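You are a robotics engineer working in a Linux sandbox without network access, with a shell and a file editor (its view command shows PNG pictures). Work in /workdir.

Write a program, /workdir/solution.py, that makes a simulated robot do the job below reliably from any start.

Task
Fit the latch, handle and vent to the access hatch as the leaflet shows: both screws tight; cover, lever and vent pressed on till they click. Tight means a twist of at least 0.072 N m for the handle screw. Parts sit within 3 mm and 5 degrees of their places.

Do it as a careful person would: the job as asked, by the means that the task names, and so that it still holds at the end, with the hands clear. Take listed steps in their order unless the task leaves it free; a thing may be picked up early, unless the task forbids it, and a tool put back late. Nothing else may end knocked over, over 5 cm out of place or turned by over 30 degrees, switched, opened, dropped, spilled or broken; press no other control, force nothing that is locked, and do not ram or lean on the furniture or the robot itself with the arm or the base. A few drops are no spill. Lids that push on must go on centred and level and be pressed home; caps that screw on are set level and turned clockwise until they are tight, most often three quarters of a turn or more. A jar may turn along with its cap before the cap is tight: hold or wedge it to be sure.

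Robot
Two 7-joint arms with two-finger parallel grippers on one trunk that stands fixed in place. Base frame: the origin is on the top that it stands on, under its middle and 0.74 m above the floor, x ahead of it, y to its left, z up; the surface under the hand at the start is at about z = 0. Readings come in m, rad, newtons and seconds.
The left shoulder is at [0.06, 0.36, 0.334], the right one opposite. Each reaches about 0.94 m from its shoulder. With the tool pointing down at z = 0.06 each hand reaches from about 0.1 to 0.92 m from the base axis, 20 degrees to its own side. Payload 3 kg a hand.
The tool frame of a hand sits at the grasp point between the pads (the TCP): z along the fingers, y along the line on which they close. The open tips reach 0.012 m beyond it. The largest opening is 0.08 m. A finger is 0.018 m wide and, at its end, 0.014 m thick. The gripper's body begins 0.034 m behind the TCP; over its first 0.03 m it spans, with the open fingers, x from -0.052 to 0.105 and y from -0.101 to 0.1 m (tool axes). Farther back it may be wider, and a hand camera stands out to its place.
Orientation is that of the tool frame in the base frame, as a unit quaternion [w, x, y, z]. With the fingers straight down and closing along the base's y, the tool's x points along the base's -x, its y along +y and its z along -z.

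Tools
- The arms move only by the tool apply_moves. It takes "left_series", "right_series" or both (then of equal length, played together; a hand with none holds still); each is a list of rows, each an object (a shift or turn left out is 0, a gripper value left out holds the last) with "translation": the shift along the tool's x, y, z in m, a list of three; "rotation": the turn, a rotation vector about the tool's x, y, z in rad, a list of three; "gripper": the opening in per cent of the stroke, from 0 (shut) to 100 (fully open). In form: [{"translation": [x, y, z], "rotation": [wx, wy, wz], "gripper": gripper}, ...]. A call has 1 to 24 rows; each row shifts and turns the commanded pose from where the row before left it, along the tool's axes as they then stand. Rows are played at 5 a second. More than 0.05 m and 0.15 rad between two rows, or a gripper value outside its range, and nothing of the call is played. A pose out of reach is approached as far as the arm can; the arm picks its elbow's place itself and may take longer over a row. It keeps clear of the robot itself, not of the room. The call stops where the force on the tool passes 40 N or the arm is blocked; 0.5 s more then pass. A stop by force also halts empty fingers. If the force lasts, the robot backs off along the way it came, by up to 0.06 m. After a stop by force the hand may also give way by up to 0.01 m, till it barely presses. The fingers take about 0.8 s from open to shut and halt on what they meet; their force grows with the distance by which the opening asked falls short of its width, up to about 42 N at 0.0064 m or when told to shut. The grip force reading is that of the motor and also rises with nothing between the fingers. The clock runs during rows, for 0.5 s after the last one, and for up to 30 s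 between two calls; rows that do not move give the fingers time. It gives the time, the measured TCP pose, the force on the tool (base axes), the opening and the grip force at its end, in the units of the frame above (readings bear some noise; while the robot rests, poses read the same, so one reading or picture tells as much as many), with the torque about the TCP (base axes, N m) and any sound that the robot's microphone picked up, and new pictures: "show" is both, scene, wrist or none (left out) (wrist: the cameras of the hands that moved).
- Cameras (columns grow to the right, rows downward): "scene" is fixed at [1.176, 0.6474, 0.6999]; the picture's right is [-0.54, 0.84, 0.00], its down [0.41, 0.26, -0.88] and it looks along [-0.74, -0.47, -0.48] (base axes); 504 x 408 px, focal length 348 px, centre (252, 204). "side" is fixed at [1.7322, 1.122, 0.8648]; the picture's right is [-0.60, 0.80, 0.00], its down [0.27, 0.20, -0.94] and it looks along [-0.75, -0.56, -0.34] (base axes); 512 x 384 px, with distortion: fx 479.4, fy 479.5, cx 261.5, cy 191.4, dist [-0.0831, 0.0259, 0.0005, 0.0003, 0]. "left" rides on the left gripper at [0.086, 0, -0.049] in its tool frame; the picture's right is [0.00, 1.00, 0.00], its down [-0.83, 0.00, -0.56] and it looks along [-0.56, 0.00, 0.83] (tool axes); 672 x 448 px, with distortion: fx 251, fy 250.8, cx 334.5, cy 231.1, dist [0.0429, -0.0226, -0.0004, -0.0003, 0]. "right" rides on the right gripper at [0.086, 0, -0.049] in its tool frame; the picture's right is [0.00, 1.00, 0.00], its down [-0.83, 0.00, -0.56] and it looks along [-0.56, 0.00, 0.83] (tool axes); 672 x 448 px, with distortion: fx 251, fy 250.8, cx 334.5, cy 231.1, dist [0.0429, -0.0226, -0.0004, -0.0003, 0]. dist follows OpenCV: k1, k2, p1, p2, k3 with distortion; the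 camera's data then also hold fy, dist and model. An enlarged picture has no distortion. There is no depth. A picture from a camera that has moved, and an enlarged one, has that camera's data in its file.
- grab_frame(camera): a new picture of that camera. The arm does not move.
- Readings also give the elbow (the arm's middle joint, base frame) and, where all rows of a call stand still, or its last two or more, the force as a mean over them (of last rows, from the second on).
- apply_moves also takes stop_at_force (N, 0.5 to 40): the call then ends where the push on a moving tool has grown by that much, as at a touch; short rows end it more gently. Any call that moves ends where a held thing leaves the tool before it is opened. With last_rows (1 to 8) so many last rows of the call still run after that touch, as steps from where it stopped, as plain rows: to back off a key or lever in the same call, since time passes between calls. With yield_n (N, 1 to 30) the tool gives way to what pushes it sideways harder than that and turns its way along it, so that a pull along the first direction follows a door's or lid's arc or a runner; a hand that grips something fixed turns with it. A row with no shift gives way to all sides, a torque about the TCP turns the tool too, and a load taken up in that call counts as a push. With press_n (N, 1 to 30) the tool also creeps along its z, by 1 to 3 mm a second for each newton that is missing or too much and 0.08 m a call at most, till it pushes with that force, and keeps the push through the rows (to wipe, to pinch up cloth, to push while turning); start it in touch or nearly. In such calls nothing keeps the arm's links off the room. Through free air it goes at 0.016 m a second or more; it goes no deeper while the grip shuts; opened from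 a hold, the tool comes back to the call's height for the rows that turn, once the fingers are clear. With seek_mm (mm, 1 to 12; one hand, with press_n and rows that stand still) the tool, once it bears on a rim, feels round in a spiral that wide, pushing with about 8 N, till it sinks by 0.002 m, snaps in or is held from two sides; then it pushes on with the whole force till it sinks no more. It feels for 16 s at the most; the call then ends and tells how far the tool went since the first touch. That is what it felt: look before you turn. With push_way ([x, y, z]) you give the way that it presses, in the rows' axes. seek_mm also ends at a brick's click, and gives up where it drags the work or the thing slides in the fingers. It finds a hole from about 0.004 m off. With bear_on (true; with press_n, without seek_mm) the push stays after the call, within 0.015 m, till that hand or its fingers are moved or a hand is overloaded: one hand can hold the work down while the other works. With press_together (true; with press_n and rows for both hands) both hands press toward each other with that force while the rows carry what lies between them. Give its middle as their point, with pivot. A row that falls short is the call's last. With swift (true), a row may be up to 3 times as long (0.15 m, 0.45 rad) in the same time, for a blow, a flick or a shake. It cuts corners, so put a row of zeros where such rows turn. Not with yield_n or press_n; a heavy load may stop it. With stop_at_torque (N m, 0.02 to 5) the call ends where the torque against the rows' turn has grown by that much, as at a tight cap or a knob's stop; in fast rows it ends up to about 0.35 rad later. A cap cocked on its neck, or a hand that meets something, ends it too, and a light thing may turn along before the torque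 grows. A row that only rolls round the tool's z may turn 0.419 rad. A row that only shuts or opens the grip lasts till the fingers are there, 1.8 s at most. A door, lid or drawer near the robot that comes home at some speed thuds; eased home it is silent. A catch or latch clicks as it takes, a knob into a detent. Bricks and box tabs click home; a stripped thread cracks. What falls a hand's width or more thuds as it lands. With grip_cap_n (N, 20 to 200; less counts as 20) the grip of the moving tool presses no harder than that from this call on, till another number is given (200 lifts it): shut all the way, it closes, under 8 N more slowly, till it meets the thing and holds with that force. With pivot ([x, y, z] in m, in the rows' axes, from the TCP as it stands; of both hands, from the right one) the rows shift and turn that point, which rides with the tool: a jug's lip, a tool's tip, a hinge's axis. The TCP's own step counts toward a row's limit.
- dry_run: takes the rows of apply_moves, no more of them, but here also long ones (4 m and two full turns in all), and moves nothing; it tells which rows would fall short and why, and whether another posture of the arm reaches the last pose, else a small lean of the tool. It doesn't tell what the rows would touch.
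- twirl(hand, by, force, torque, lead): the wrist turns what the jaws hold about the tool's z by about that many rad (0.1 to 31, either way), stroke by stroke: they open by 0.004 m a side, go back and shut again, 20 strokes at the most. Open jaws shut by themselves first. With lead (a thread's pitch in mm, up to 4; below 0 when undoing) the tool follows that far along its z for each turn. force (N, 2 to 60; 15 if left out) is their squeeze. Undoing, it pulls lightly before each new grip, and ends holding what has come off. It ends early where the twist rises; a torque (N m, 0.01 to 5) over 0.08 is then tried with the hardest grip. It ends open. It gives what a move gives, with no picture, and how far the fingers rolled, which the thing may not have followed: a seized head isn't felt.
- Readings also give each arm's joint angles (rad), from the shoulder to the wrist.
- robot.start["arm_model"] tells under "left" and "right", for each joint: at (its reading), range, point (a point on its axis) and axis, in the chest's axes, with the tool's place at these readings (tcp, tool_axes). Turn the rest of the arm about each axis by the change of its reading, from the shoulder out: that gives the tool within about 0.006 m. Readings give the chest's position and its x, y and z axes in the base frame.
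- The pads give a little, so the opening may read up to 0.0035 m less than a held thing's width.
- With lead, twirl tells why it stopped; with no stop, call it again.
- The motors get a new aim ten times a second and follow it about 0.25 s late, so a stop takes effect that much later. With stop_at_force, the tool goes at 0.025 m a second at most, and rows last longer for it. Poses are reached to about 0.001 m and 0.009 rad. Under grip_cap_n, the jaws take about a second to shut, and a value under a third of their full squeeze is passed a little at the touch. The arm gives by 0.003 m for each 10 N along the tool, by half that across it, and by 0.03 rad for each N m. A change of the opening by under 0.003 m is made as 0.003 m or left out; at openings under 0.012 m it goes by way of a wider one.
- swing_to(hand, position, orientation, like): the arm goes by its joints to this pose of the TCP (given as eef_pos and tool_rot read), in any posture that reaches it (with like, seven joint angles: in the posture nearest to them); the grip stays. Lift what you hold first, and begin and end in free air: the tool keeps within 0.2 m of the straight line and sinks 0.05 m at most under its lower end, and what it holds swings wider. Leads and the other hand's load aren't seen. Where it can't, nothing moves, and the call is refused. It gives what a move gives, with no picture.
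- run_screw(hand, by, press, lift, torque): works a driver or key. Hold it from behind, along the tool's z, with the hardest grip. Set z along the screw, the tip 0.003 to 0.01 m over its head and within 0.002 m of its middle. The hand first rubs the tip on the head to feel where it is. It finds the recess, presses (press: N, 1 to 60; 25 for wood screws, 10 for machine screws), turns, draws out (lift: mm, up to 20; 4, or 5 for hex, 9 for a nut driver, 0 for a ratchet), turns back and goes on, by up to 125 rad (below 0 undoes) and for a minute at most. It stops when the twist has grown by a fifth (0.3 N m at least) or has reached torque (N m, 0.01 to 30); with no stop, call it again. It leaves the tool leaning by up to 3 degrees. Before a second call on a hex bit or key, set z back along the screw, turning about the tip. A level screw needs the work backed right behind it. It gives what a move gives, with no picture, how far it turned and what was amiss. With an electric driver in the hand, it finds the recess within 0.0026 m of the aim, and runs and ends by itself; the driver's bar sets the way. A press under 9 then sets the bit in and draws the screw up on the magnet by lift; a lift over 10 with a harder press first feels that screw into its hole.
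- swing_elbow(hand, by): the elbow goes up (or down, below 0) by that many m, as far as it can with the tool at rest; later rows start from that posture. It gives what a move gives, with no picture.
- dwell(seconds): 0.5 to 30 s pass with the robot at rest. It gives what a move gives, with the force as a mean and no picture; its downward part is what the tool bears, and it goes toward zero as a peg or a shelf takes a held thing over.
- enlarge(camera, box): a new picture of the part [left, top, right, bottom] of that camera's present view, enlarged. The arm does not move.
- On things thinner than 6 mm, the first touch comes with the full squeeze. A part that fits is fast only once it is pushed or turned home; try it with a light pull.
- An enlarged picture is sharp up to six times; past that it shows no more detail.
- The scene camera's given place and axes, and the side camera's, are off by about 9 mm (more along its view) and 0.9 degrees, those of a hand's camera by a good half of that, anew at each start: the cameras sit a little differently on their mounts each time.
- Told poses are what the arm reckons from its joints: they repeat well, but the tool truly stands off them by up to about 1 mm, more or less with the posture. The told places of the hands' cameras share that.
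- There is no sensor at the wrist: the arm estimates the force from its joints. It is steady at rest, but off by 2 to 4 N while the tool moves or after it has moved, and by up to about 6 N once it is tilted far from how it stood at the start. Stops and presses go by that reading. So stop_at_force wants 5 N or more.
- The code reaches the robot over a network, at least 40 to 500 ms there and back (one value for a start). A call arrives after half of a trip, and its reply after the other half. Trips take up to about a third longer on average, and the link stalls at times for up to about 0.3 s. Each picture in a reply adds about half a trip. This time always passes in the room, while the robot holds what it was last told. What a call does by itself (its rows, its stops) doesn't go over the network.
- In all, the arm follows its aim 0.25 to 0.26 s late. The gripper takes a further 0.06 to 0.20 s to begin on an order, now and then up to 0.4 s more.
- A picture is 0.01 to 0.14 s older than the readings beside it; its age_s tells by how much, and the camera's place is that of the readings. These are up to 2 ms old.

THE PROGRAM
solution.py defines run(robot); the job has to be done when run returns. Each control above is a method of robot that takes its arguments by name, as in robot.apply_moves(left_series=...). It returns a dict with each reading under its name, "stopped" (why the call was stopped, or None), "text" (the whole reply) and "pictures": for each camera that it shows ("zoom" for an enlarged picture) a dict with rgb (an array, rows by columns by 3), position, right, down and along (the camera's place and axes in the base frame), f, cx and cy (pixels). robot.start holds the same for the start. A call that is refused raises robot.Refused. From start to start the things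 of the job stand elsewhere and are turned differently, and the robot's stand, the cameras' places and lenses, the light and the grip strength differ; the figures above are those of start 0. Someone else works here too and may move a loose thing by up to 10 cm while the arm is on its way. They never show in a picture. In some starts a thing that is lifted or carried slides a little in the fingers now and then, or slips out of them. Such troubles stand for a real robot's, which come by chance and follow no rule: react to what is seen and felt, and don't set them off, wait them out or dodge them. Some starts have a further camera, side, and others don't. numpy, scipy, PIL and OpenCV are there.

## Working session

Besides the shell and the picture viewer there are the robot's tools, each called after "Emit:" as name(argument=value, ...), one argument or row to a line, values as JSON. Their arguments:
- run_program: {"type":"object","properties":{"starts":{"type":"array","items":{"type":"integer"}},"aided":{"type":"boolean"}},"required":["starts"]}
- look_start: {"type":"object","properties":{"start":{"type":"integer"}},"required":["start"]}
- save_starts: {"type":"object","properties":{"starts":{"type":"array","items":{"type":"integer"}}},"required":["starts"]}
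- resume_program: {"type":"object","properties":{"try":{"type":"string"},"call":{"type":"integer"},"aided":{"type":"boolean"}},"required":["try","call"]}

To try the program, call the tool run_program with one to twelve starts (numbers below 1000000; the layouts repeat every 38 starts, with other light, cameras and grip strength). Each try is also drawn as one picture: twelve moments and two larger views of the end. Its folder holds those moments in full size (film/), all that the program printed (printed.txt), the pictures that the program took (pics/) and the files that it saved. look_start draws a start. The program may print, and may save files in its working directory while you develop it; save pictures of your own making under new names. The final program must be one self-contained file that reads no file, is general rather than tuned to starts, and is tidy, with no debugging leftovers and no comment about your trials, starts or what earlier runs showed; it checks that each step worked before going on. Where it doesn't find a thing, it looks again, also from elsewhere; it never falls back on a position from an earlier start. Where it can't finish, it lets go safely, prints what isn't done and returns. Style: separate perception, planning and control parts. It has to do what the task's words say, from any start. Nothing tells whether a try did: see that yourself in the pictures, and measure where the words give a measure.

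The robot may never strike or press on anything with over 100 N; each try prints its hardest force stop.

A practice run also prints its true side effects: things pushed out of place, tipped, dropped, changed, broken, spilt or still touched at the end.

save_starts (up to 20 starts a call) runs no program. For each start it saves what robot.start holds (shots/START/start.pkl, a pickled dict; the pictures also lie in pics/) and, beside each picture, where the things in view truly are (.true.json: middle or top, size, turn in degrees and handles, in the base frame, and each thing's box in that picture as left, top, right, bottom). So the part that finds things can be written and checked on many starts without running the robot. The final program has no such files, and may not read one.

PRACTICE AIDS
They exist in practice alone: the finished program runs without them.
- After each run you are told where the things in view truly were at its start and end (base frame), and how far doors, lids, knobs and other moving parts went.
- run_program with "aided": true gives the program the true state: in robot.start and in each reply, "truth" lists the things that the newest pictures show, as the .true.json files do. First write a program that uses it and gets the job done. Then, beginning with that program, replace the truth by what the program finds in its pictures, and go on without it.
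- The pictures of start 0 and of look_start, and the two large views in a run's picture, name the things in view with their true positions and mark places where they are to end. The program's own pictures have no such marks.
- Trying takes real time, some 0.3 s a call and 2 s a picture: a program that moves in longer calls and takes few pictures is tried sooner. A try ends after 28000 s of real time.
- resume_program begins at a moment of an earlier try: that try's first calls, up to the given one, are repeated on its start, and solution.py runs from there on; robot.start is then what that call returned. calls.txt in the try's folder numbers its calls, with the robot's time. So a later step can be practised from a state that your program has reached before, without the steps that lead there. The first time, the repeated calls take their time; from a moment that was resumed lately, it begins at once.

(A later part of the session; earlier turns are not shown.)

Emit:
run_program(
  starts=[52,53,54,55,56,57,58,59,60,61,62,63],
  aided=true,
)

```text
start 52: the program ran to its end; ended at 60 s after 44 calls; force stops 0; side effects: none; picture: runs/022_start52/film.png
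truly, at the start (base frame, m): access hatch middle [0.528, 0.11, 0.029], turned -180.0 degrees; tubular latch middle [0.532, 0.264, 0.009], turned 76.0 degrees; square spindle middle [0.261, 0.212, 0.04], turned 180.0 degrees; spring cassette middle [0.752, 0.197, 0.005], turned -80.0 degrees; inner rose plate middle [0.677, 0.264, 0.005], turned 14.0 degrees; handle screw middle [0.736, 0.295, 0.003], turned 99.0 degrees; handle screw middle [0.309, 0.347, 0.003], turned 17.0 degrees; rose cover middle [0.737, 0.086, 0.008], turned -79.0 degrees; lever handle middle [0.335, 0.27, 0.016], turned -18.0 degrees; round vent middle [0.801, 0.29, 0.011], turned 109.0 degrees; access hatch leaflet middle [0.528, -0.114, 0.203], turned 180.0 degrees; electric cross screwdriver middle [0.293, 0.091, 0.159], turned 180.0 degrees; way bar (green end pushed in: it drives in; red: o middle [0.293, 0.096, 0.108], slid to 0.005 (shut -0.005, open 0.005); electric cross screwdriver shaft middle [0.293, 0.09, 0.055], turned to -0.0 degrees (shut 0.0, open 360.0)
truly, at the end (base frame, m): access hatch middle [0.528, 0.11, 0.029], turned -180.0 degrees; tubular latch middle [0.532, 0.264, 0.009], turned 76.0 degrees; square spindle middle [0.261, 0.212, 0.04], turned 180.0 degrees; spring cassette middle [0.752, 0.197, 0.005], turned -80.0 degrees; inner rose plate middle [0.677, 0.264, 0.005], turned 14.0 degrees; handle screw middle [0.736, 0.295, 0.003], turned 99.0 degrees; handle screw middle [0.309, 0.347, 0.003], turned 17.0 degrees; rose cover middle [0.737, 0.086, 0.008], turned -79.0 degrees; lever handle middle [0.335, 0.27, 0.016], turned -18.0 degrees; round vent middle [0.801, 0.29, 0.011], turned 109.0 degrees; electric cross screwdriver middle [0.293, 0.091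, 0.159], turned 180.0 degrees; way bar (green end pushed in: it drives in; red: o middle [0.293, 0.096, 0.108], slid to 0.005 (shut -0.005, open 0.005); access hatch leaflet middle [0.528, -0.114, 0.203], turned 180.0 degrees; heating manifold leaflet middle [0.522, -0.331, 0.203], turned 0.0 degrees
truly, parts that move: way bar (green end pushed in: it drives in; red: o slides from -5 (shut) to 5 (open) mm: 5 at the start, 5 to 5 on the way, 5 at the end; electric cross screwdriver shaft turns from 0 (shut) to 360 (open) degrees: -0 at the start, -0 to -0 on the way, -0 at the end
{'left': 8, 'right': 5}
mount (array([-2.69, -2.62, -1.64]), array([ 0.3 , -0.35, -0.43])) 0.9137756801000007
screws 2

start 53: the program ran to its end; ended at 71 s after 46 calls; force stops 0; side effects: none; picture: runs/022_start53/film.png
truly, at the start (base frame, m): access hatch middle [0.548, 0.092, 0.029], turned 12.0 degrees; tubular latch middle [0.463, 0.286, 0.009], turned 5.0 degrees; square spindle middle [0.261, 0.212, 0.04], turned 180.0 degrees; spring cassette middle [0.625, 0.286, 0.005], turned -151.0 degrees; inner rose plate middle [0.781, 0.052, 0.005], turned -30.0 degrees; handle screw middle [0.239, 0.266, 0.003], turned 100.0 degrees; handle screw middle [0.245, 0.325, 0.003], turned 1.0 degrees; rose cover middle [0.75, 0.204, 0.008], turned 161.0 degrees; lever handle middle [0.357, 0.273, 0.01], turned -174.0 degrees; round vent middle [0.771, 0.308, 0.011], turned -2.0 degrees; access hatch leaflet middle [0.528, -0.114, 0.203], turned 180.0 degrees; heating manifold leaflet middle [0.522, -0.331, 0.203], turned 0.0 degrees; electric cross screwdriver middle [0.293, 0.091, 0.159], turned 180.0 degrees; way bar (green end pushed in: it drives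 in; red: o middle [0.293, 0.096, 0.108], slid to 0.005 (shut -0.005, open 0.005); electric cross screwdriver shaft middle [0.293, 0.09, 0.055], turned to -0.0 degrees (shut 0.0, open 360.0)
truly, at the end (base frame, m): access hatch middle [0.548, 0.092, 0.029], turned 12.0 degrees; tubular latch middle [0.463, 0.286, 0.009], turned 5.0 degrees; square spindle middle [0.261, 0.212, 0.04], turned 180.0 degrees; spring cassette middle [0.625, 0.286, 0.005], turned -151.0 degrees; inner rose plate middle [0.781, 0.052, 0.005], turned -30.0 degrees; handle screw middle [0.239, 0.266, 0.003], turned 100.0 degrees; handle screw middle [0.245, 0.325, 0.003], turned 1.0 degrees; rose cover middle [0.75, 0.204, 0.008], turned 161.0 degrees; lever handle middle [0.357, 0.273, 0.01], turned -174.0 degrees; round vent middle [0.771, 0.308, 0.011], turned -2.0 degrees; electric cross screwdriver middle [0.293, 0.091, 0.159], turned 180.0 degrees; heating manifold leaflet middle [0.522, -0.331, 0.203], turned 0.0 degrees
truly, parts that move: way bar (green end pushed in: it drives in; red: o slides from -5 (shut) to 5 (open) mm: 5 at the start, 5 to 5 on the way, 5 at the end; electric cross screwdriver shaft turns from 0 (shut) to 360 (open) degrees: -0 at the start, -0 to -0 on the way, -0 at the end
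{'left': 8, 'right': 5}
mount (array([3.94, 4.97, 7.59]), array([-0.04, -0.06,  0.67])) 0.9454944856582934
screws 2

start 54: the program ran to its end; ended at 96 s after 50 calls; force stops 0; side effects: none; picture: runs/022_start54/film.png
truly, at the start (base frame, m): access hatch middle [0.522, -0.507, 0.029], turned 135.0 degrees; tubular latch middle [0.633, -0.681, 0.009], turned -116.0 degrees; square spindle middle [0.405, -0.247, 0.04], turned 135.0 degrees; spring cassette middle [0.594, -0.309, 0.005], turned 37.0 degrees; inner rose plate middle [0.691, -0.39, 0.005], turned -164.0 degrees; handle screw middle [0.46, -0.231, 0.003], turned -146.0 degrees; handle screw middle [0.546, -0.339, 0.003], turned 128.0 degrees; rose cover middle [0.748, -0.506, 0.008], turned 144.0 degrees; lever handle middle [0.371, -0.279, 0.01], turned 134.0 degrees; round vent middle [0.764, -0.642, 0.011], turned 59.0 degrees; electric cross screwdriver middle [0.342, -0.355, 0.159], turned 135.0 degrees; way bar (green end pushed in: it drives in; red: o middle [0.346, -0.352, 0.108], slid to 0.005 (shut -0.005, open 0.005); electric cross screwdriver shaft middle [0.342, -0.355, 0.055], turned to -0.0 degrees (shut 0.0, open 360.0); access hatch leaflet middle [0.364, -0.666, 0.203], turned 135.0 degrees
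truly, at the end (base frame, m): access hatch middle [0.522, -0.507, 0.029], turned 135.0 degrees; tubular latch middle [0.633, -0.681, 0.009], turned -116.0 degrees; square spindle middle [0.405, -0.247, 0.04], turned 135.0 degrees; spring cassette middle [0.594, -0.309, 0.005], turned 37.0 degrees; inner rose plate middle [0.691, -0.39, 0.005], turned -164.0 degrees; handle screw middle [0.46, -0.231, 0.003], turned -146.0 degrees; handle screw middle [0.546, -0.339, 0.003], turned 128.0 degrees; rose cover middle [0.748, -0.506, 0.008], turned 144.0 degrees; lever handle middle [0.371, -0.279, 0.01], turned 134.0 degrees; round vent middle [0.764, -0.642, 0.011], turned 59.0 degrees; electric cross screwdriver middle [0.342, -0.355, 0.159], turned 135.0 degrees; way bar (green end pushed in: it drives in; red: o middle [0.346, -0.352, 0.108], slid to 0.005 (shut -0.005, open 0.005); access hatch leaflet middle [0.364, -0.666, 0.203], turned 135.0 degrees
truly, parts that move: way bar (green end pushed in: it drives in; red: o slides from -5 (shut) to 5 (open) mm: 5 at the start, 5 to 5 on the way, 5 at the end; electric cross screwdriver shaft turns from 0 (shut) to 360 (open) degrees: -0 at the start, -0 to -0 on the way, -0 at the end
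{'left': 2, 'right': 8}
mount (array([-1.71, -3.51, -5.48]), array([-0.11, -0.33,  0.43])) 0.8982772019412995
screws 2

start 55: the program ran to its end; ended at 55 s after 44 calls; force stops 0; side effects: none; picture: runs/022_start55/film.png
truly, at the start (base frame, m): access hatch middle [0.528, 0.11, 0.029], turned -180.0 degrees; tubular latch middle [0.714, 0.084, 0.009], turned 24.0 degrees; square spindle middle [0.261, 0.212, 0.04], turned 180.0 degrees; spring cassette middle [0.788, 0.038, 0.005], turned 146.0 degrees; inner rose plate middle [0.814, 0.191, 0.005], turned 171.0 degrees; handle screw middle [0.308, 0.248, 0.003], turned -110.0 degrees; rose cover middle [0.701, 0.192, 0.008], turned 94.0 degrees; lever handle middle [0.39, 0.296, 0.01], turned -104.0 degrees; round vent middle [0.551, 0.276, 0.011], turned -118.0 degrees; access hatch leaflet middle [0.528, -0.114, 0.203], turned 180.0 degrees; electric cross screwdriver middle [0.293, 0.091, 0.159], turned 180.0 degrees; way bar (green end pushed in: it drives in; red: o middle [0.293, 0.096, 0.108], slid to 0.005 (shut -0.005, open 0.005); heating manifold leaflet middle [0.522, -0.331, 0.203], turned 0.0 degrees
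truly, at the end (base frame, m): access hatch middle [0.528, 0.11, 0.029], turned -180.0 degrees; tubular latch middle [0.714, 0.084, 0.009], turned 24.0 degrees; square spindle middle [0.261, 0.212, 0.04], turned 180.0 degrees; spring cassette middle [0.788, 0.038, 0.005], turned 146.0 degrees; inner rose plate middle [0.814, 0.191, 0.005], turned 171.0 degrees; handle screw middle [0.308, 0.248, 0.003], turned -110.0 degrees; rose cover middle [0.701, 0.192, 0.008], turned 94.0 degrees; lever handle middle [0.39, 0.296, 0.01], turned -104.0 degrees; round vent middle [0.551, 0.276, 0.011], turned -118.0 degrees; way bar (green end pushed in: it drives in; red: o middle [0.293, 0.096, 0.108], slid to 0.005 (shut -0.005, open 0.005); electric cross screwdriver middle [0.293, 0.091, 0.159], turned 180.0 degrees; access hatch leaflet middle [0.528, -0.114, 0.203], turned 180.0 degrees; heating manifold leaflet middle [0.522, -0.331, 0.203], turned 0.0 degrees
truly, parts that move: way bar (green end pushed in: it drives in; red: o slides from -5 (shut) to 5 (open) mm: 5 at the start, 5 to 5 on the way, 5 at the end; electric cross screwdriver shaft turns from 0 (shut) to 360 (open) degrees: -0 at the start, -0 to -0 on the way, -0 at the end
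{'left': 8, 'right': 5}
mount (array([-2.7 ,  2.21, 11.3 ]), array([ 0.02, -0.36, -0.51])) 0.8821899031178736
screws 2

start 56: the program ran to its end; ended at 71 s after 51 calls; force stops 0; side effects: none; picture: runs/022_start56/film.png
truly, at the start (base frame, m): access hatch middle [0.528, 0.16, 0.029], turned -180.0 degrees; tubular latch middle [0.43, 0.345, 0.009], turned -169.0 degrees; square spindle middle [0.261, 0.262, 0.04], turned 180.0 degrees; spring cassette middle [0.651, 0.351, 0.005], turned -166.0 degrees; inner rose plate middle [0.7, 0.26, 0.005], turned 170.0 degrees; handle screw middle [0.631, 0.301, 0.003], turned 75.0 degrees; handle screw middle [0.282, 0.21, 0.003], turned -170.0 degrees; rose cover middle [0.784, 0.171, 0.008], turned 52.0 degrees; lever handle middle [0.323, 0.321, 0.019], turned -81.0 degrees; round vent middle [0.697, 0.157, 0.011], turned -177.0 degrees; access hatch leaflet middle [0.528, -0.064, 0.203], turned 180.0 degrees; electric cross screwdriver middle [0.293, 0.141, 0.159], turned 180.0 degrees; way bar (green end pushed in: it drives in; red: o middle [0.293, 0.146, 0.108], slid to 0.005 (shut -0.005, open 0.005); electric cross screwdriver shaft middle [0.293, 0.14, 0.055], turned to -0.0 degrees (shut 0.0, open 360.0); heating manifold leaflet middle [0.522, -0.281, 0.203], turned 0.0 degrees
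truly, at the end (base frame, m): access hatch middle [0.528, 0.16, 0.029], turned -180.0 degrees; tubular latch middle [0.43, 0.345, 0.009], turned -169.0 degrees; square spindle middle [0.261, 0.262, 0.04], turned 180.0 degrees; spring cassette middle [0.651, 0.351, 0.005], turned -166.0 degrees; inner rose plate middle [0.7, 0.26, 0.005], turned 170.0 degrees; rose cover middle [0.784, 0.171, 0.008], turned 52.0 degrees; lever handle middle [0.323, 0.321, 0.019], turned -81.0 degrees; round vent middle [0.697, 0.157, 0.011], turned -177.0 degrees; electric cross screwdriver middle [0.293, 0.141, 0.159], turned 180.0 degrees; access hatch leaflet middle [0.528, -0.065, 0.203], turned -180.0 degrees
truly, parts that move: way bar (green end pushed in: it drives in; red: o slides from -5 (shut) to 5 (open) mm: 5 at the start, 5 to 5 on the way, 5 at the end; electric cross screwdriver shaft turns from 0 (shut) to 360 (open) degrees: -0 at the start, -0 to -0 on the way, -0 at the end
{'left': 8, 'right': 4}
mount (array([ 0.08, -2.21,  1.31]), array([0.39, 0.68, 0.03])) 0.9104793034251336
screws 2

start 57: the program ran to its end; ended at 83 s after 49 calls; force stops 0; side effects: none; picture: runs/022_start57/film.png
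truly, at the start (base frame, m): access hatch middle [0.521, 0.105, 0.029], turned -178.0 degrees; tubular latch middle [0.522, 0.255, 0.009], turned -95.0 degrees; square spindle middle [0.261, 0.212, 0.04], turned 180.0 degrees; spring cassette middle [0.785, 0.196, 0.005], turned -30.0 degrees; inner rose plate middle [0.775, 0.275, 0.005], turned 133.0 degrees; handle screw middle [0.474, 0.323, 0.003], turned 131.0 degrees; handle screw middle [0.439, 0.261, 0.003], turned -54.0 degrees; rose cover middle [0.675, 0.268, 0.008], turned 149.0 degrees; lever handle middle [0.234, 0.155, 0.01], turned -179.0 degrees; round vent middle [0.731, 0.107, 0.011], turned -54.0 degrees; access hatch leaflet middle [0.528, -0.114, 0.203], turned 180.0 degrees; electric cross screwdriver middle [0.293, 0.091, 0.159], turned 180.0 degrees; heating manifold leaflet middle [0.522, -0.331, 0.203], turned 0.0 degrees; way bar (green end pushed in: it drives in; red: o middle [0.293, 0.096, 0.108], slid to 0.005 (shut -0.005, open 0.005); electric cross screwdriver shaft middle [0.293, 0.09, 0.055], turned to -0.0 degrees (shut 0.0, open 360.0)
truly, at the end (base frame, m): access hatch middle [0.521, 0.105, 0.029], turned -178.0 degrees; tubular latch middle [0.522, 0.255, 0.009], turned -95.0 degrees; square spindle middle [0.261, 0.212, 0.04], turned 180.0 degrees; spring cassette middle [0.785, 0.196, 0.005], turned -30.0 degrees; inner rose plate middle [0.775, 0.275, 0.005], turned 133.0 degrees; rose cover middle [0.675, 0.268, 0.008], turned 149.0 degrees; lever handle middle [0.234, 0.155, 0.01], turned -179.0 degrees; round vent middle [0.731, 0.107, 0.011], turned -54.0 degrees; electric cross screwdriver middle [0.293, 0.091, 0.159], turned 180.0 degrees; heating manifold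 leaflet middle [0.522, -0.331, 0.203], turned 0.0 degrees; access hatch leaflet middle [0.528, -0.114, 0.203], turned 180.0 degrees
truly, parts that move: way bar (green end pushed in: it drives in; red: o slides from -5 (shut) to 5 (open) mm: 5 at the start, 5 to 5 on the way, 5 at the end; electric cross screwdriver shaft turns from 0 (shut) to 360 (open) degrees: -0 at the start, -0 to -0 on the way, -0 at the end
{'left': 8, 'right': 5}
mount (array([-0.25,  1.54, -3.23]), array([0.15, 0.03, 0.  ])) 0.8677813140162659
screws 2

start 58: the program ran to its end; ended at 86 s after 50 calls; force stops 0; side effects: none; picture: runs/022_start58/film.png
truly, at the start (base frame, m): access hatch middle [0.522, 0.101, 0.029], turned 101.0 degrees; tubular latch middle [0.604, 0.314, 0.009], turned -15.0 degrees; square spindle middle [0.261, 0.262, 0.04], turned 180.0 degrees; spring cassette middle [0.806, 0.122, 0.005], turned 29.0 degrees; inner rose plate middle [0.699, 0.087, 0.005], turned 74.0 degrees; handle screw middle [0.446, 0.332, 0.003], turned 86.0 degrees; handle screw middle [0.53, 0.288, 0.003], turned 107.0 degrees; rose cover middle [0.73, 0.293, 0.008], turned 89.0 degrees; lever handle middle [0.241, 0.347, 0.01], turned 25.0 degrees; round vent middle [0.702, 0.188, 0.011], turned 72.0 degrees; access hatch leaflet middle [0.525, -0.068, 0.203], turned -179.0 degrees; heating manifold leaflet middle [0.522, -0.281, 0.203], turned 0.0 degrees; electric cross screwdriver middle [0.293, 0.141, 0.159], turned 180.0 degrees; way bar (green end pushed in: it drives in; red: o middle [0.293, 0.146, 0.108], slid to 0.005 (shut -0.005, open 0.005); electric cross screwdriver shaft middle [0.293, 0.14, 0.055], turned to -0.0 degrees (shut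 0.0, open 360.0)
truly, at the end (base frame, m): access hatch middle [0.522, 0.101, 0.029], turned 101.0 degrees; tubular latch middle [0.604, 0.314, 0.009], turned -15.0 degrees; square spindle middle [0.261, 0.262, 0.04], turned 180.0 degrees; spring cassette middle [0.806, 0.122, 0.005], turned 29.0 degrees; inner rose plate middle [0.699, 0.087, 0.005], turned 74.0 degrees; rose cover middle [0.73, 0.293, 0.008], turned 89.0 degrees; lever handle middle [0.241, 0.347, 0.01], turned 25.0 degrees; round vent middle [0.702, 0.188, 0.011], turned 72.0 degrees; electric cross screwdriver middle [0.293, 0.141, 0.159], turned 180.0 degrees
truly, parts that move: way bar (green end pushed in: it drives in; red: o slides from -5 (shut) to 5 (open) mm: 5 at the start, 5 to 5 on the way, 5 at the end; electric cross screwdriver shaft turns from 0 (shut) to 360 (open) degrees: -0 at the start, -0 to -0 on the way, -0 at the end
{'left': 8, 'right': 4}
mount (array([-2.48, -1.82,  3.48]), array([ 0.04, -0.17, -0.28])) 0.9210992078008289
screws 2

start 59: the program ran to its end; ended at 71 s after 46 calls; force stops 0; side effects: none; picture: runs/022_start59/film.png
truly, at the start (base frame, m): access hatch middle [0.483, 0.109, 0.029], turned 177.0 degrees; tubular latch middle [0.513, 0.259, 0.009], turned -90.0 degrees; square spindle middle [0.211, 0.212, 0.04], turned 180.0 degrees; spring cassette middle [0.409, 0.267, 0.005], turned 118.0 degrees; inner rose plate middle [0.714, 0.142, 0.005], turned -23.0 degrees; handle screw middle [0.356, 0.33, 0.003], turned -155.0 degrees; handle screw middle [0.53, 0.316, 0.003], turned 21.0 degrees; rose cover middle [0.7, 0.247, 0.008], turned 173.0 degrees; lever handle middle [0.199, 0.166, 0.01], turned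 175.0 degrees; round vent middle [0.797, 0.231, 0.011], turned -61.0 degrees; access hatch leaflet middle [0.478, -0.118, 0.203], turned 179.0 degrees; electric cross screwdriver middle [0.243, 0.091, 0.159], turned 180.0 degrees; way bar (green end pushed in: it drives in; red: o middle [0.243, 0.096, 0.108], slid to 0.005 (shut -0.005, open 0.005); electric cross screwdriver shaft middle [0.243, 0.09, 0.055], turned to -0.0 degrees (shut 0.0, open 360.0); heating manifold leaflet middle [0.472, -0.331, 0.203], turned 0.0 degrees
truly, at the end (base frame, m): access hatch middle [0.483, 0.109, 0.029], turned 177.0 degrees; tubular latch middle [0.513, 0.259, 0.009], turned -90.0 degrees; square spindle middle [0.211, 0.212, 0.04], turned 180.0 degrees; spring cassette middle [0.409, 0.267, 0.005], turned 118.0 degrees; inner rose plate middle [0.714, 0.142, 0.005], turned -23.0 degrees; rose cover middle [0.7, 0.247, 0.008], turned 173.0 degrees; lever handle middle [0.199, 0.166, 0.01], turned 175.0 degrees; round vent middle [0.797, 0.231, 0.011], turned -61.0 degrees; electric cross screwdriver middle [0.243, 0.091, 0.159], turned 180.0 degrees; way bar (green end pushed in: it drives in; red: o middle [0.243, 0.096, 0.108], slid to 0.005 (shut -0.005, open 0.005); electric cross screwdriver shaft middle [0.243, 0.09, 0.055], turned to -0.0 degrees (shut 0.0, open 360.0); access hatch leaflet middle [0.478, -0.118, 0.203], turned 179.0 degrees; heating manifold leaflet middle [0.472, -0.331, 0.203], turned 0.0 degrees
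truly, parts that move: way bar (green end pushed in: it drives in; red: o slides from -5 (shut) to 5 (open) mm: 5 at the start, 5 to 5 on the way, 5 at the end; electric cross screwdriver shaft turns from 0 (shut) to 360 (open) degrees: -0 at the start, -0 to -0 on the way, -0 at the end
{'left': 8, 'right': 6}
mount (array([  4.22,   0.42, -10.98]), array([-0.51,  0.18, -0.43])) 0.8772809283700947
screws 2

start 60: the program ran to its end; ended at 92 s after 49 calls; force stops 0; side effects: none; picture: runs/022_start60/film.png
truly, at the start (base frame, m): access hatch middle [0.549, 0.153, 0.029], turned 177.0 degrees; tubular latch middle [0.673, 0.341, 0.009], turned 78.0 degrees; square spindle middle [0.261, 0.262, 0.04], turned 180.0 degrees; spring cassette middle [0.523, 0.325, 0.005], turned 61.0 degrees; inner rose plate middle [0.764, 0.116, 0.005], turned 85.0 degrees; handle screw middle [0.505, 0.285, 0.003], turned 64.0 degrees; rose cover middle [0.445, 0.36, 0.008], turned -155.0 degrees; lever handle middle [0.197, 0.186, 0.01], turned -157.0 degrees; round vent middle [0.777, 0.232, 0.011], turned -8.0 degrees; access hatch leaflet middle [0.528, -0.064, 0.203], turned 180.0 degrees; electric cross screwdriver middle [0.293, 0.141, 0.159], turned 180.0 degrees; heating manifold leaflet middle [0.522, -0.281, 0.203], turned 0.0 degrees; way bar (green end pushed in: it drives in; red: o middle [0.293, 0.146, 0.108], slid to 0.005 (shut -0.005, open 0.005); electric cross screwdriver shaft middle [0.293, 0.14, 0.055], turned to -0.0 degrees (shut 0.0, open 360.0)
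truly, at the end (base frame, m): access hatch middle [0.549, 0.153, 0.029], turned 177.0 degrees; tubular latch middle [0.673, 0.341, 0.009], turned 78.0 degrees; square spindle middle [0.261, 0.262, 0.04], turned 180.0 degrees; spring cassette middle [0.523, 0.325, 0.005], turned 61.0 degrees; inner rose plate middle [0.764, 0.116, 0.005], turned 85.0 degrees; rose cover middle [0.445, 0.36, 0.008], turned -155.0 degrees; lever handle middle [0.197, 0.186, 0.01], turned -157.0 degrees; round vent middle [0.777, 0.232, 0.011], turned -8.0 degrees; electric cross screwdriver middle [0.293, 0.141, 0.159], turned 180.0 degrees; way bar (green end pushed in: it drives in; red: o middle [0.293, 0.146, 0.108], slid to 0.005 (shut -0.005, open 0.005); access hatch leaflet middle [0.528, -0.064, 0.203], turned 180.0 degrees
truly, parts that move: way bar (green end pushed in: it drives in; red: o slides from -5 (shut) to 5 (open) mm: 5 at the start, 5 to 5 on the way, 5 at the end; electric cross screwdriver shaft turns from 0 (shut) to 360 (open) degrees: -0 at the start, -0 to -0 on the way, -0 at the end
{'left': 8, 'right': 4}
mount (array([-2.87,  1.44, -5.64]), array([ 0.3 ,  0.05, -0.23])) 0.9004529215752172
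screws 2

start 61: the program ran to its end; ended at 58 s after 41 calls; force stops 0; side effects: none; picture: runs/022_start61/film.png
truly, at the start (base frame, m): access hatch middle [0.506, 0.084, 0.029], turned 10.0 degrees; tubular latch middle [0.628, 0.258, 0.009], turned -86.0 degrees; square spindle middle [0.261, 0.212, 0.04], turned 180.0 degrees; spring cassette middle [0.664, 0.327, 0.005], turned 166.0 degrees; inner rose plate middle [0.721, 0.076, 0.005], turned 135.0 degrees; handle screw middle [0.546, 0.222, 0.003], turned 61.0 degrees; handle screw middle [0.405, 0.249, 0.003], turned -172.0 degrees; rose cover middle [0.47, 0.276, 0.008], turned 29.0 degrees; lever handle middle [0.253, 0.285, 0.018], turned -109.0 degrees; round vent middle [0.769, 0.19, 0.011], turned -126.0 degrees; access hatch leaflet middle [0.528, -0.114, 0.203], turned 180.0 degrees; electric cross screwdriver middle [0.293, 0.091, 0.159], turned 180.0 degrees; heating manifold leaflet middle [0.522, -0.331, 0.203], turned 0.0 degrees; way bar (green end pushed in: it drives in; red: o middle [0.293, 0.096, 0.108], slid to 0.005 (shut -0.005, open 0.005); trim sleeve middle [0.93, 0.07, 0.021], turned 180.0 degrees; electric cross screwdriver shaft middle [0.293, 0.09, 0.055], turned to -0.0 degrees (shut 0.0, open 360.0)
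truly, at the end (base frame, m): access hatch middle [0.506, 0.084, 0.029], turned 10.0 degrees; tubular latch middle [0.628, 0.258, 0.009], turned -86.0 degrees; square spindle middle [0.261, 0.212, 0.04], turned 180.0 degrees; spring cassette middle [0.664, 0.327, 0.005], turned 166.0 degrees; inner rose plate middle [0.721, 0.076, 0.005], turned 135.0 degrees; rose cover middle [0.47, 0.276, 0.008], turned 29.0 degrees; lever handle middle [0.253, 0.285, 0.018], turned -109.0 degrees; round vent middle [0.769, 0.19, 0.011], turned -126.0 degrees; electric cross screwdriver middle [0.293, 0.091, 0.159], turned 180.0 degrees; heating manifold leaflet middle [0.522, -0.331, 0.203], turned 0.0 degrees
truly, parts that move: way bar (green end pushed in: it drives in; red: o slides from -5 (shut) to 5 (open) mm: 5 at the start, 5 to 5 on the way, 5 at the end; electric cross screwdriver shaft turns from 0 (shut) to 360 (open) degrees: -0 at the start, -0 to -0 on the way, -0 at the end
{'left': 8, 'right': 5}
mount (array([ 1.28, -2.23, -0.04]), array([-0.21, -0.2 ,  0.4 ])) 0.9130017164278933
lever there is no free way for the arm
lever there is no free way for the arm
lever there is no free way for the arm
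screws 2

start 62: the program ran to its end; ended at 72 s after 46 calls; force stops 0; side effects: none; picture: runs/022_start62/film.png
truly, at the start (base frame, m): access hatch middle [0.544, 0.105, 0.029], turned -178.0 degrees; tubular latch middle [0.535, 0.266, 0.009], turned -94.0 degrees; square spindle middle [0.261, 0.212, 0.04], turned 180.0 degrees; spring cassette middle [0.613, 0.326, 0.005], turned -43.0 degrees; inner rose plate middle [0.799, 0.207, 0.005], turned 98.0 degrees; handle screw middle [0.362, 0.17, 0.003], turned -138.0 degrees; rose cover middle [0.739, 0.308, 0.008], turned -49.0 degrees; lever handle middle [0.365, 0.27, 0.01], turned 172.0 degrees; round vent middle [0.771, 0.008, 0.011], turned 56.0 degrees; access hatch leaflet middle [0.528, -0.114, 0.203], turned 180.0 degrees; electric cross screwdriver middle [0.293, 0.091, 0.159], turned 180.0 degrees; heating manifold leaflet middle [0.522, -0.331, 0.203], turned 0.0 degrees
truly, at the end (base frame, m): access hatch middle [0.544, 0.105, 0.029], turned -178.0 degrees; tubular latch middle [0.535, 0.266, 0.009], turned -94.0 degrees; square spindle middle [0.261, 0.212, 0.04], turned 180.0 degrees; spring cassette middle [0.613, 0.326, 0.005], turned -43.0 degrees; inner rose plate middle [0.799, 0.207, 0.005], turned 98.0 degrees; handle screw middle [0.231, 0.298, 0.003], turned 146.0 degrees; handle screw middle [0.362, 0.17, 0.003], turned -138.0 degrees; rose cover middle [0.739, 0.308, 0.008], turned -49.0 degrees; lever handle middle [0.365, 0.27, 0.01], turned 172.0 degrees; round vent middle [0.771, 0.008, 0.011], turned 56.0 degrees; electric cross screwdriver middle [0.293, 0.091, 0.159], turned 180.0 degrees; heating manifold leaflet middle [0.522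, -0.331, 0.203], turned 0.0 degrees; access hatch leaflet middle [0.528, -0.114, 0.203], turned 180.0 degrees
truly, parts that move: way bar (green end pushed in: it drives in; red: o slides from -5 (shut) to 5 (open) mm: 5 at the start, 5 to 5 on the way, 5 at the end; electric cross screwdriver shaft turns from 0 (shut) to 360 (open) degrees: -0 at the start, -0 to -0 on the way, -0 at the end
{'left': 8, 'right': 5}
mount (array([0.24, 1.87, 3.06]), array([-0.13,  0.06, -0.17])) 0.9152485216024914
screws 2

start 63: the program ran to its end; ended at 68 s after 44 calls; force stops 0; side effects: none; picture: runs/022_start63/film.png
truly, at the start (base frame, m): access hatch middle [0.528, 0.11, 0.029], turned -180.0 degrees; tubular latch middle [0.511, 0.276, 0.009], turned -178.0 degrees; square spindle middle [0.261, 0.212, 0.04], turned 180.0 degrees; spring cassette middle [0.59, 0.317, 0.005], turned -68.0 degrees; inner rose plate middle [0.754, 0.109, 0.005], turned -26.0 degrees; handle screw middle [0.31, 0.159, 0.003], turned 99.0 degrees; handle screw middle [0.257, 0.157, 0.003], turned 162.0 degrees; rose cover middle [0.702, 0.269, 0.008], turned 1.0 degrees; lever handle middle [0.351, 0.302, 0.024], turned -90.0 degrees; round vent middle [0.817, 0.281, 0.011], turned 43.0 degrees; access hatch leaflet middle [0.528, -0.114, 0.203], turned 180.0 degrees; heating manifold leaflet middle [0.522, -0.331, 0.203], turned 0.0 degrees; electric cross screwdriver middle [0.293, 0.091, 0.159], turned 180.0 degrees
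truly, at the end (base frame, m): access hatch middle [0.528, 0.11, 0.029], turned -180.0 degrees; tubular latch middle [0.511, 0.276, 0.009], turned -178.0 degrees; square spindle middle [0.261, 0.212, 0.04], turned 180.0 degrees; spring cassette middle [0.59, 0.317, 0.005], turned -68.0 degrees; inner rose plate middle [0.754, 0.109, 0.005], turned -26.0 degrees; rose cover middle [0.702, 0.269, 0.008], turned 1.0 degrees; lever handle middle [0.351, 0.302, 0.024], turned -90.0 degrees; round vent middle [0.817, 0.281, 0.011], turned 43.0 degrees; electric cross screwdriver middle [0.293, 0.091, 0.159], turned 180.0 degrees; access hatch leaflet middle [0.528, -0.114, 0.203], turned 180.0 degrees; heating manifold leaflet middle [0.522, -0.331, 0.203], turned 0.0 degrees
truly, parts that move: way bar (green end pushed in: it drives in; red: o slides from -5 (shut) to 5 (open) mm: 5 at the start, 5 to 5 on the way, 5 at the end; electric cross screwdriver shaft turns from 0 (shut) to 360 (open) degrees: -0 at the start, -0 to -0 on the way, -0 at the end
{'left': 8, 'right': 5}
mount (array([0.86, 4.18, 6.35]), array([-0.08, -0.22,  0.27])) 0.932444016812876
screws 2
```

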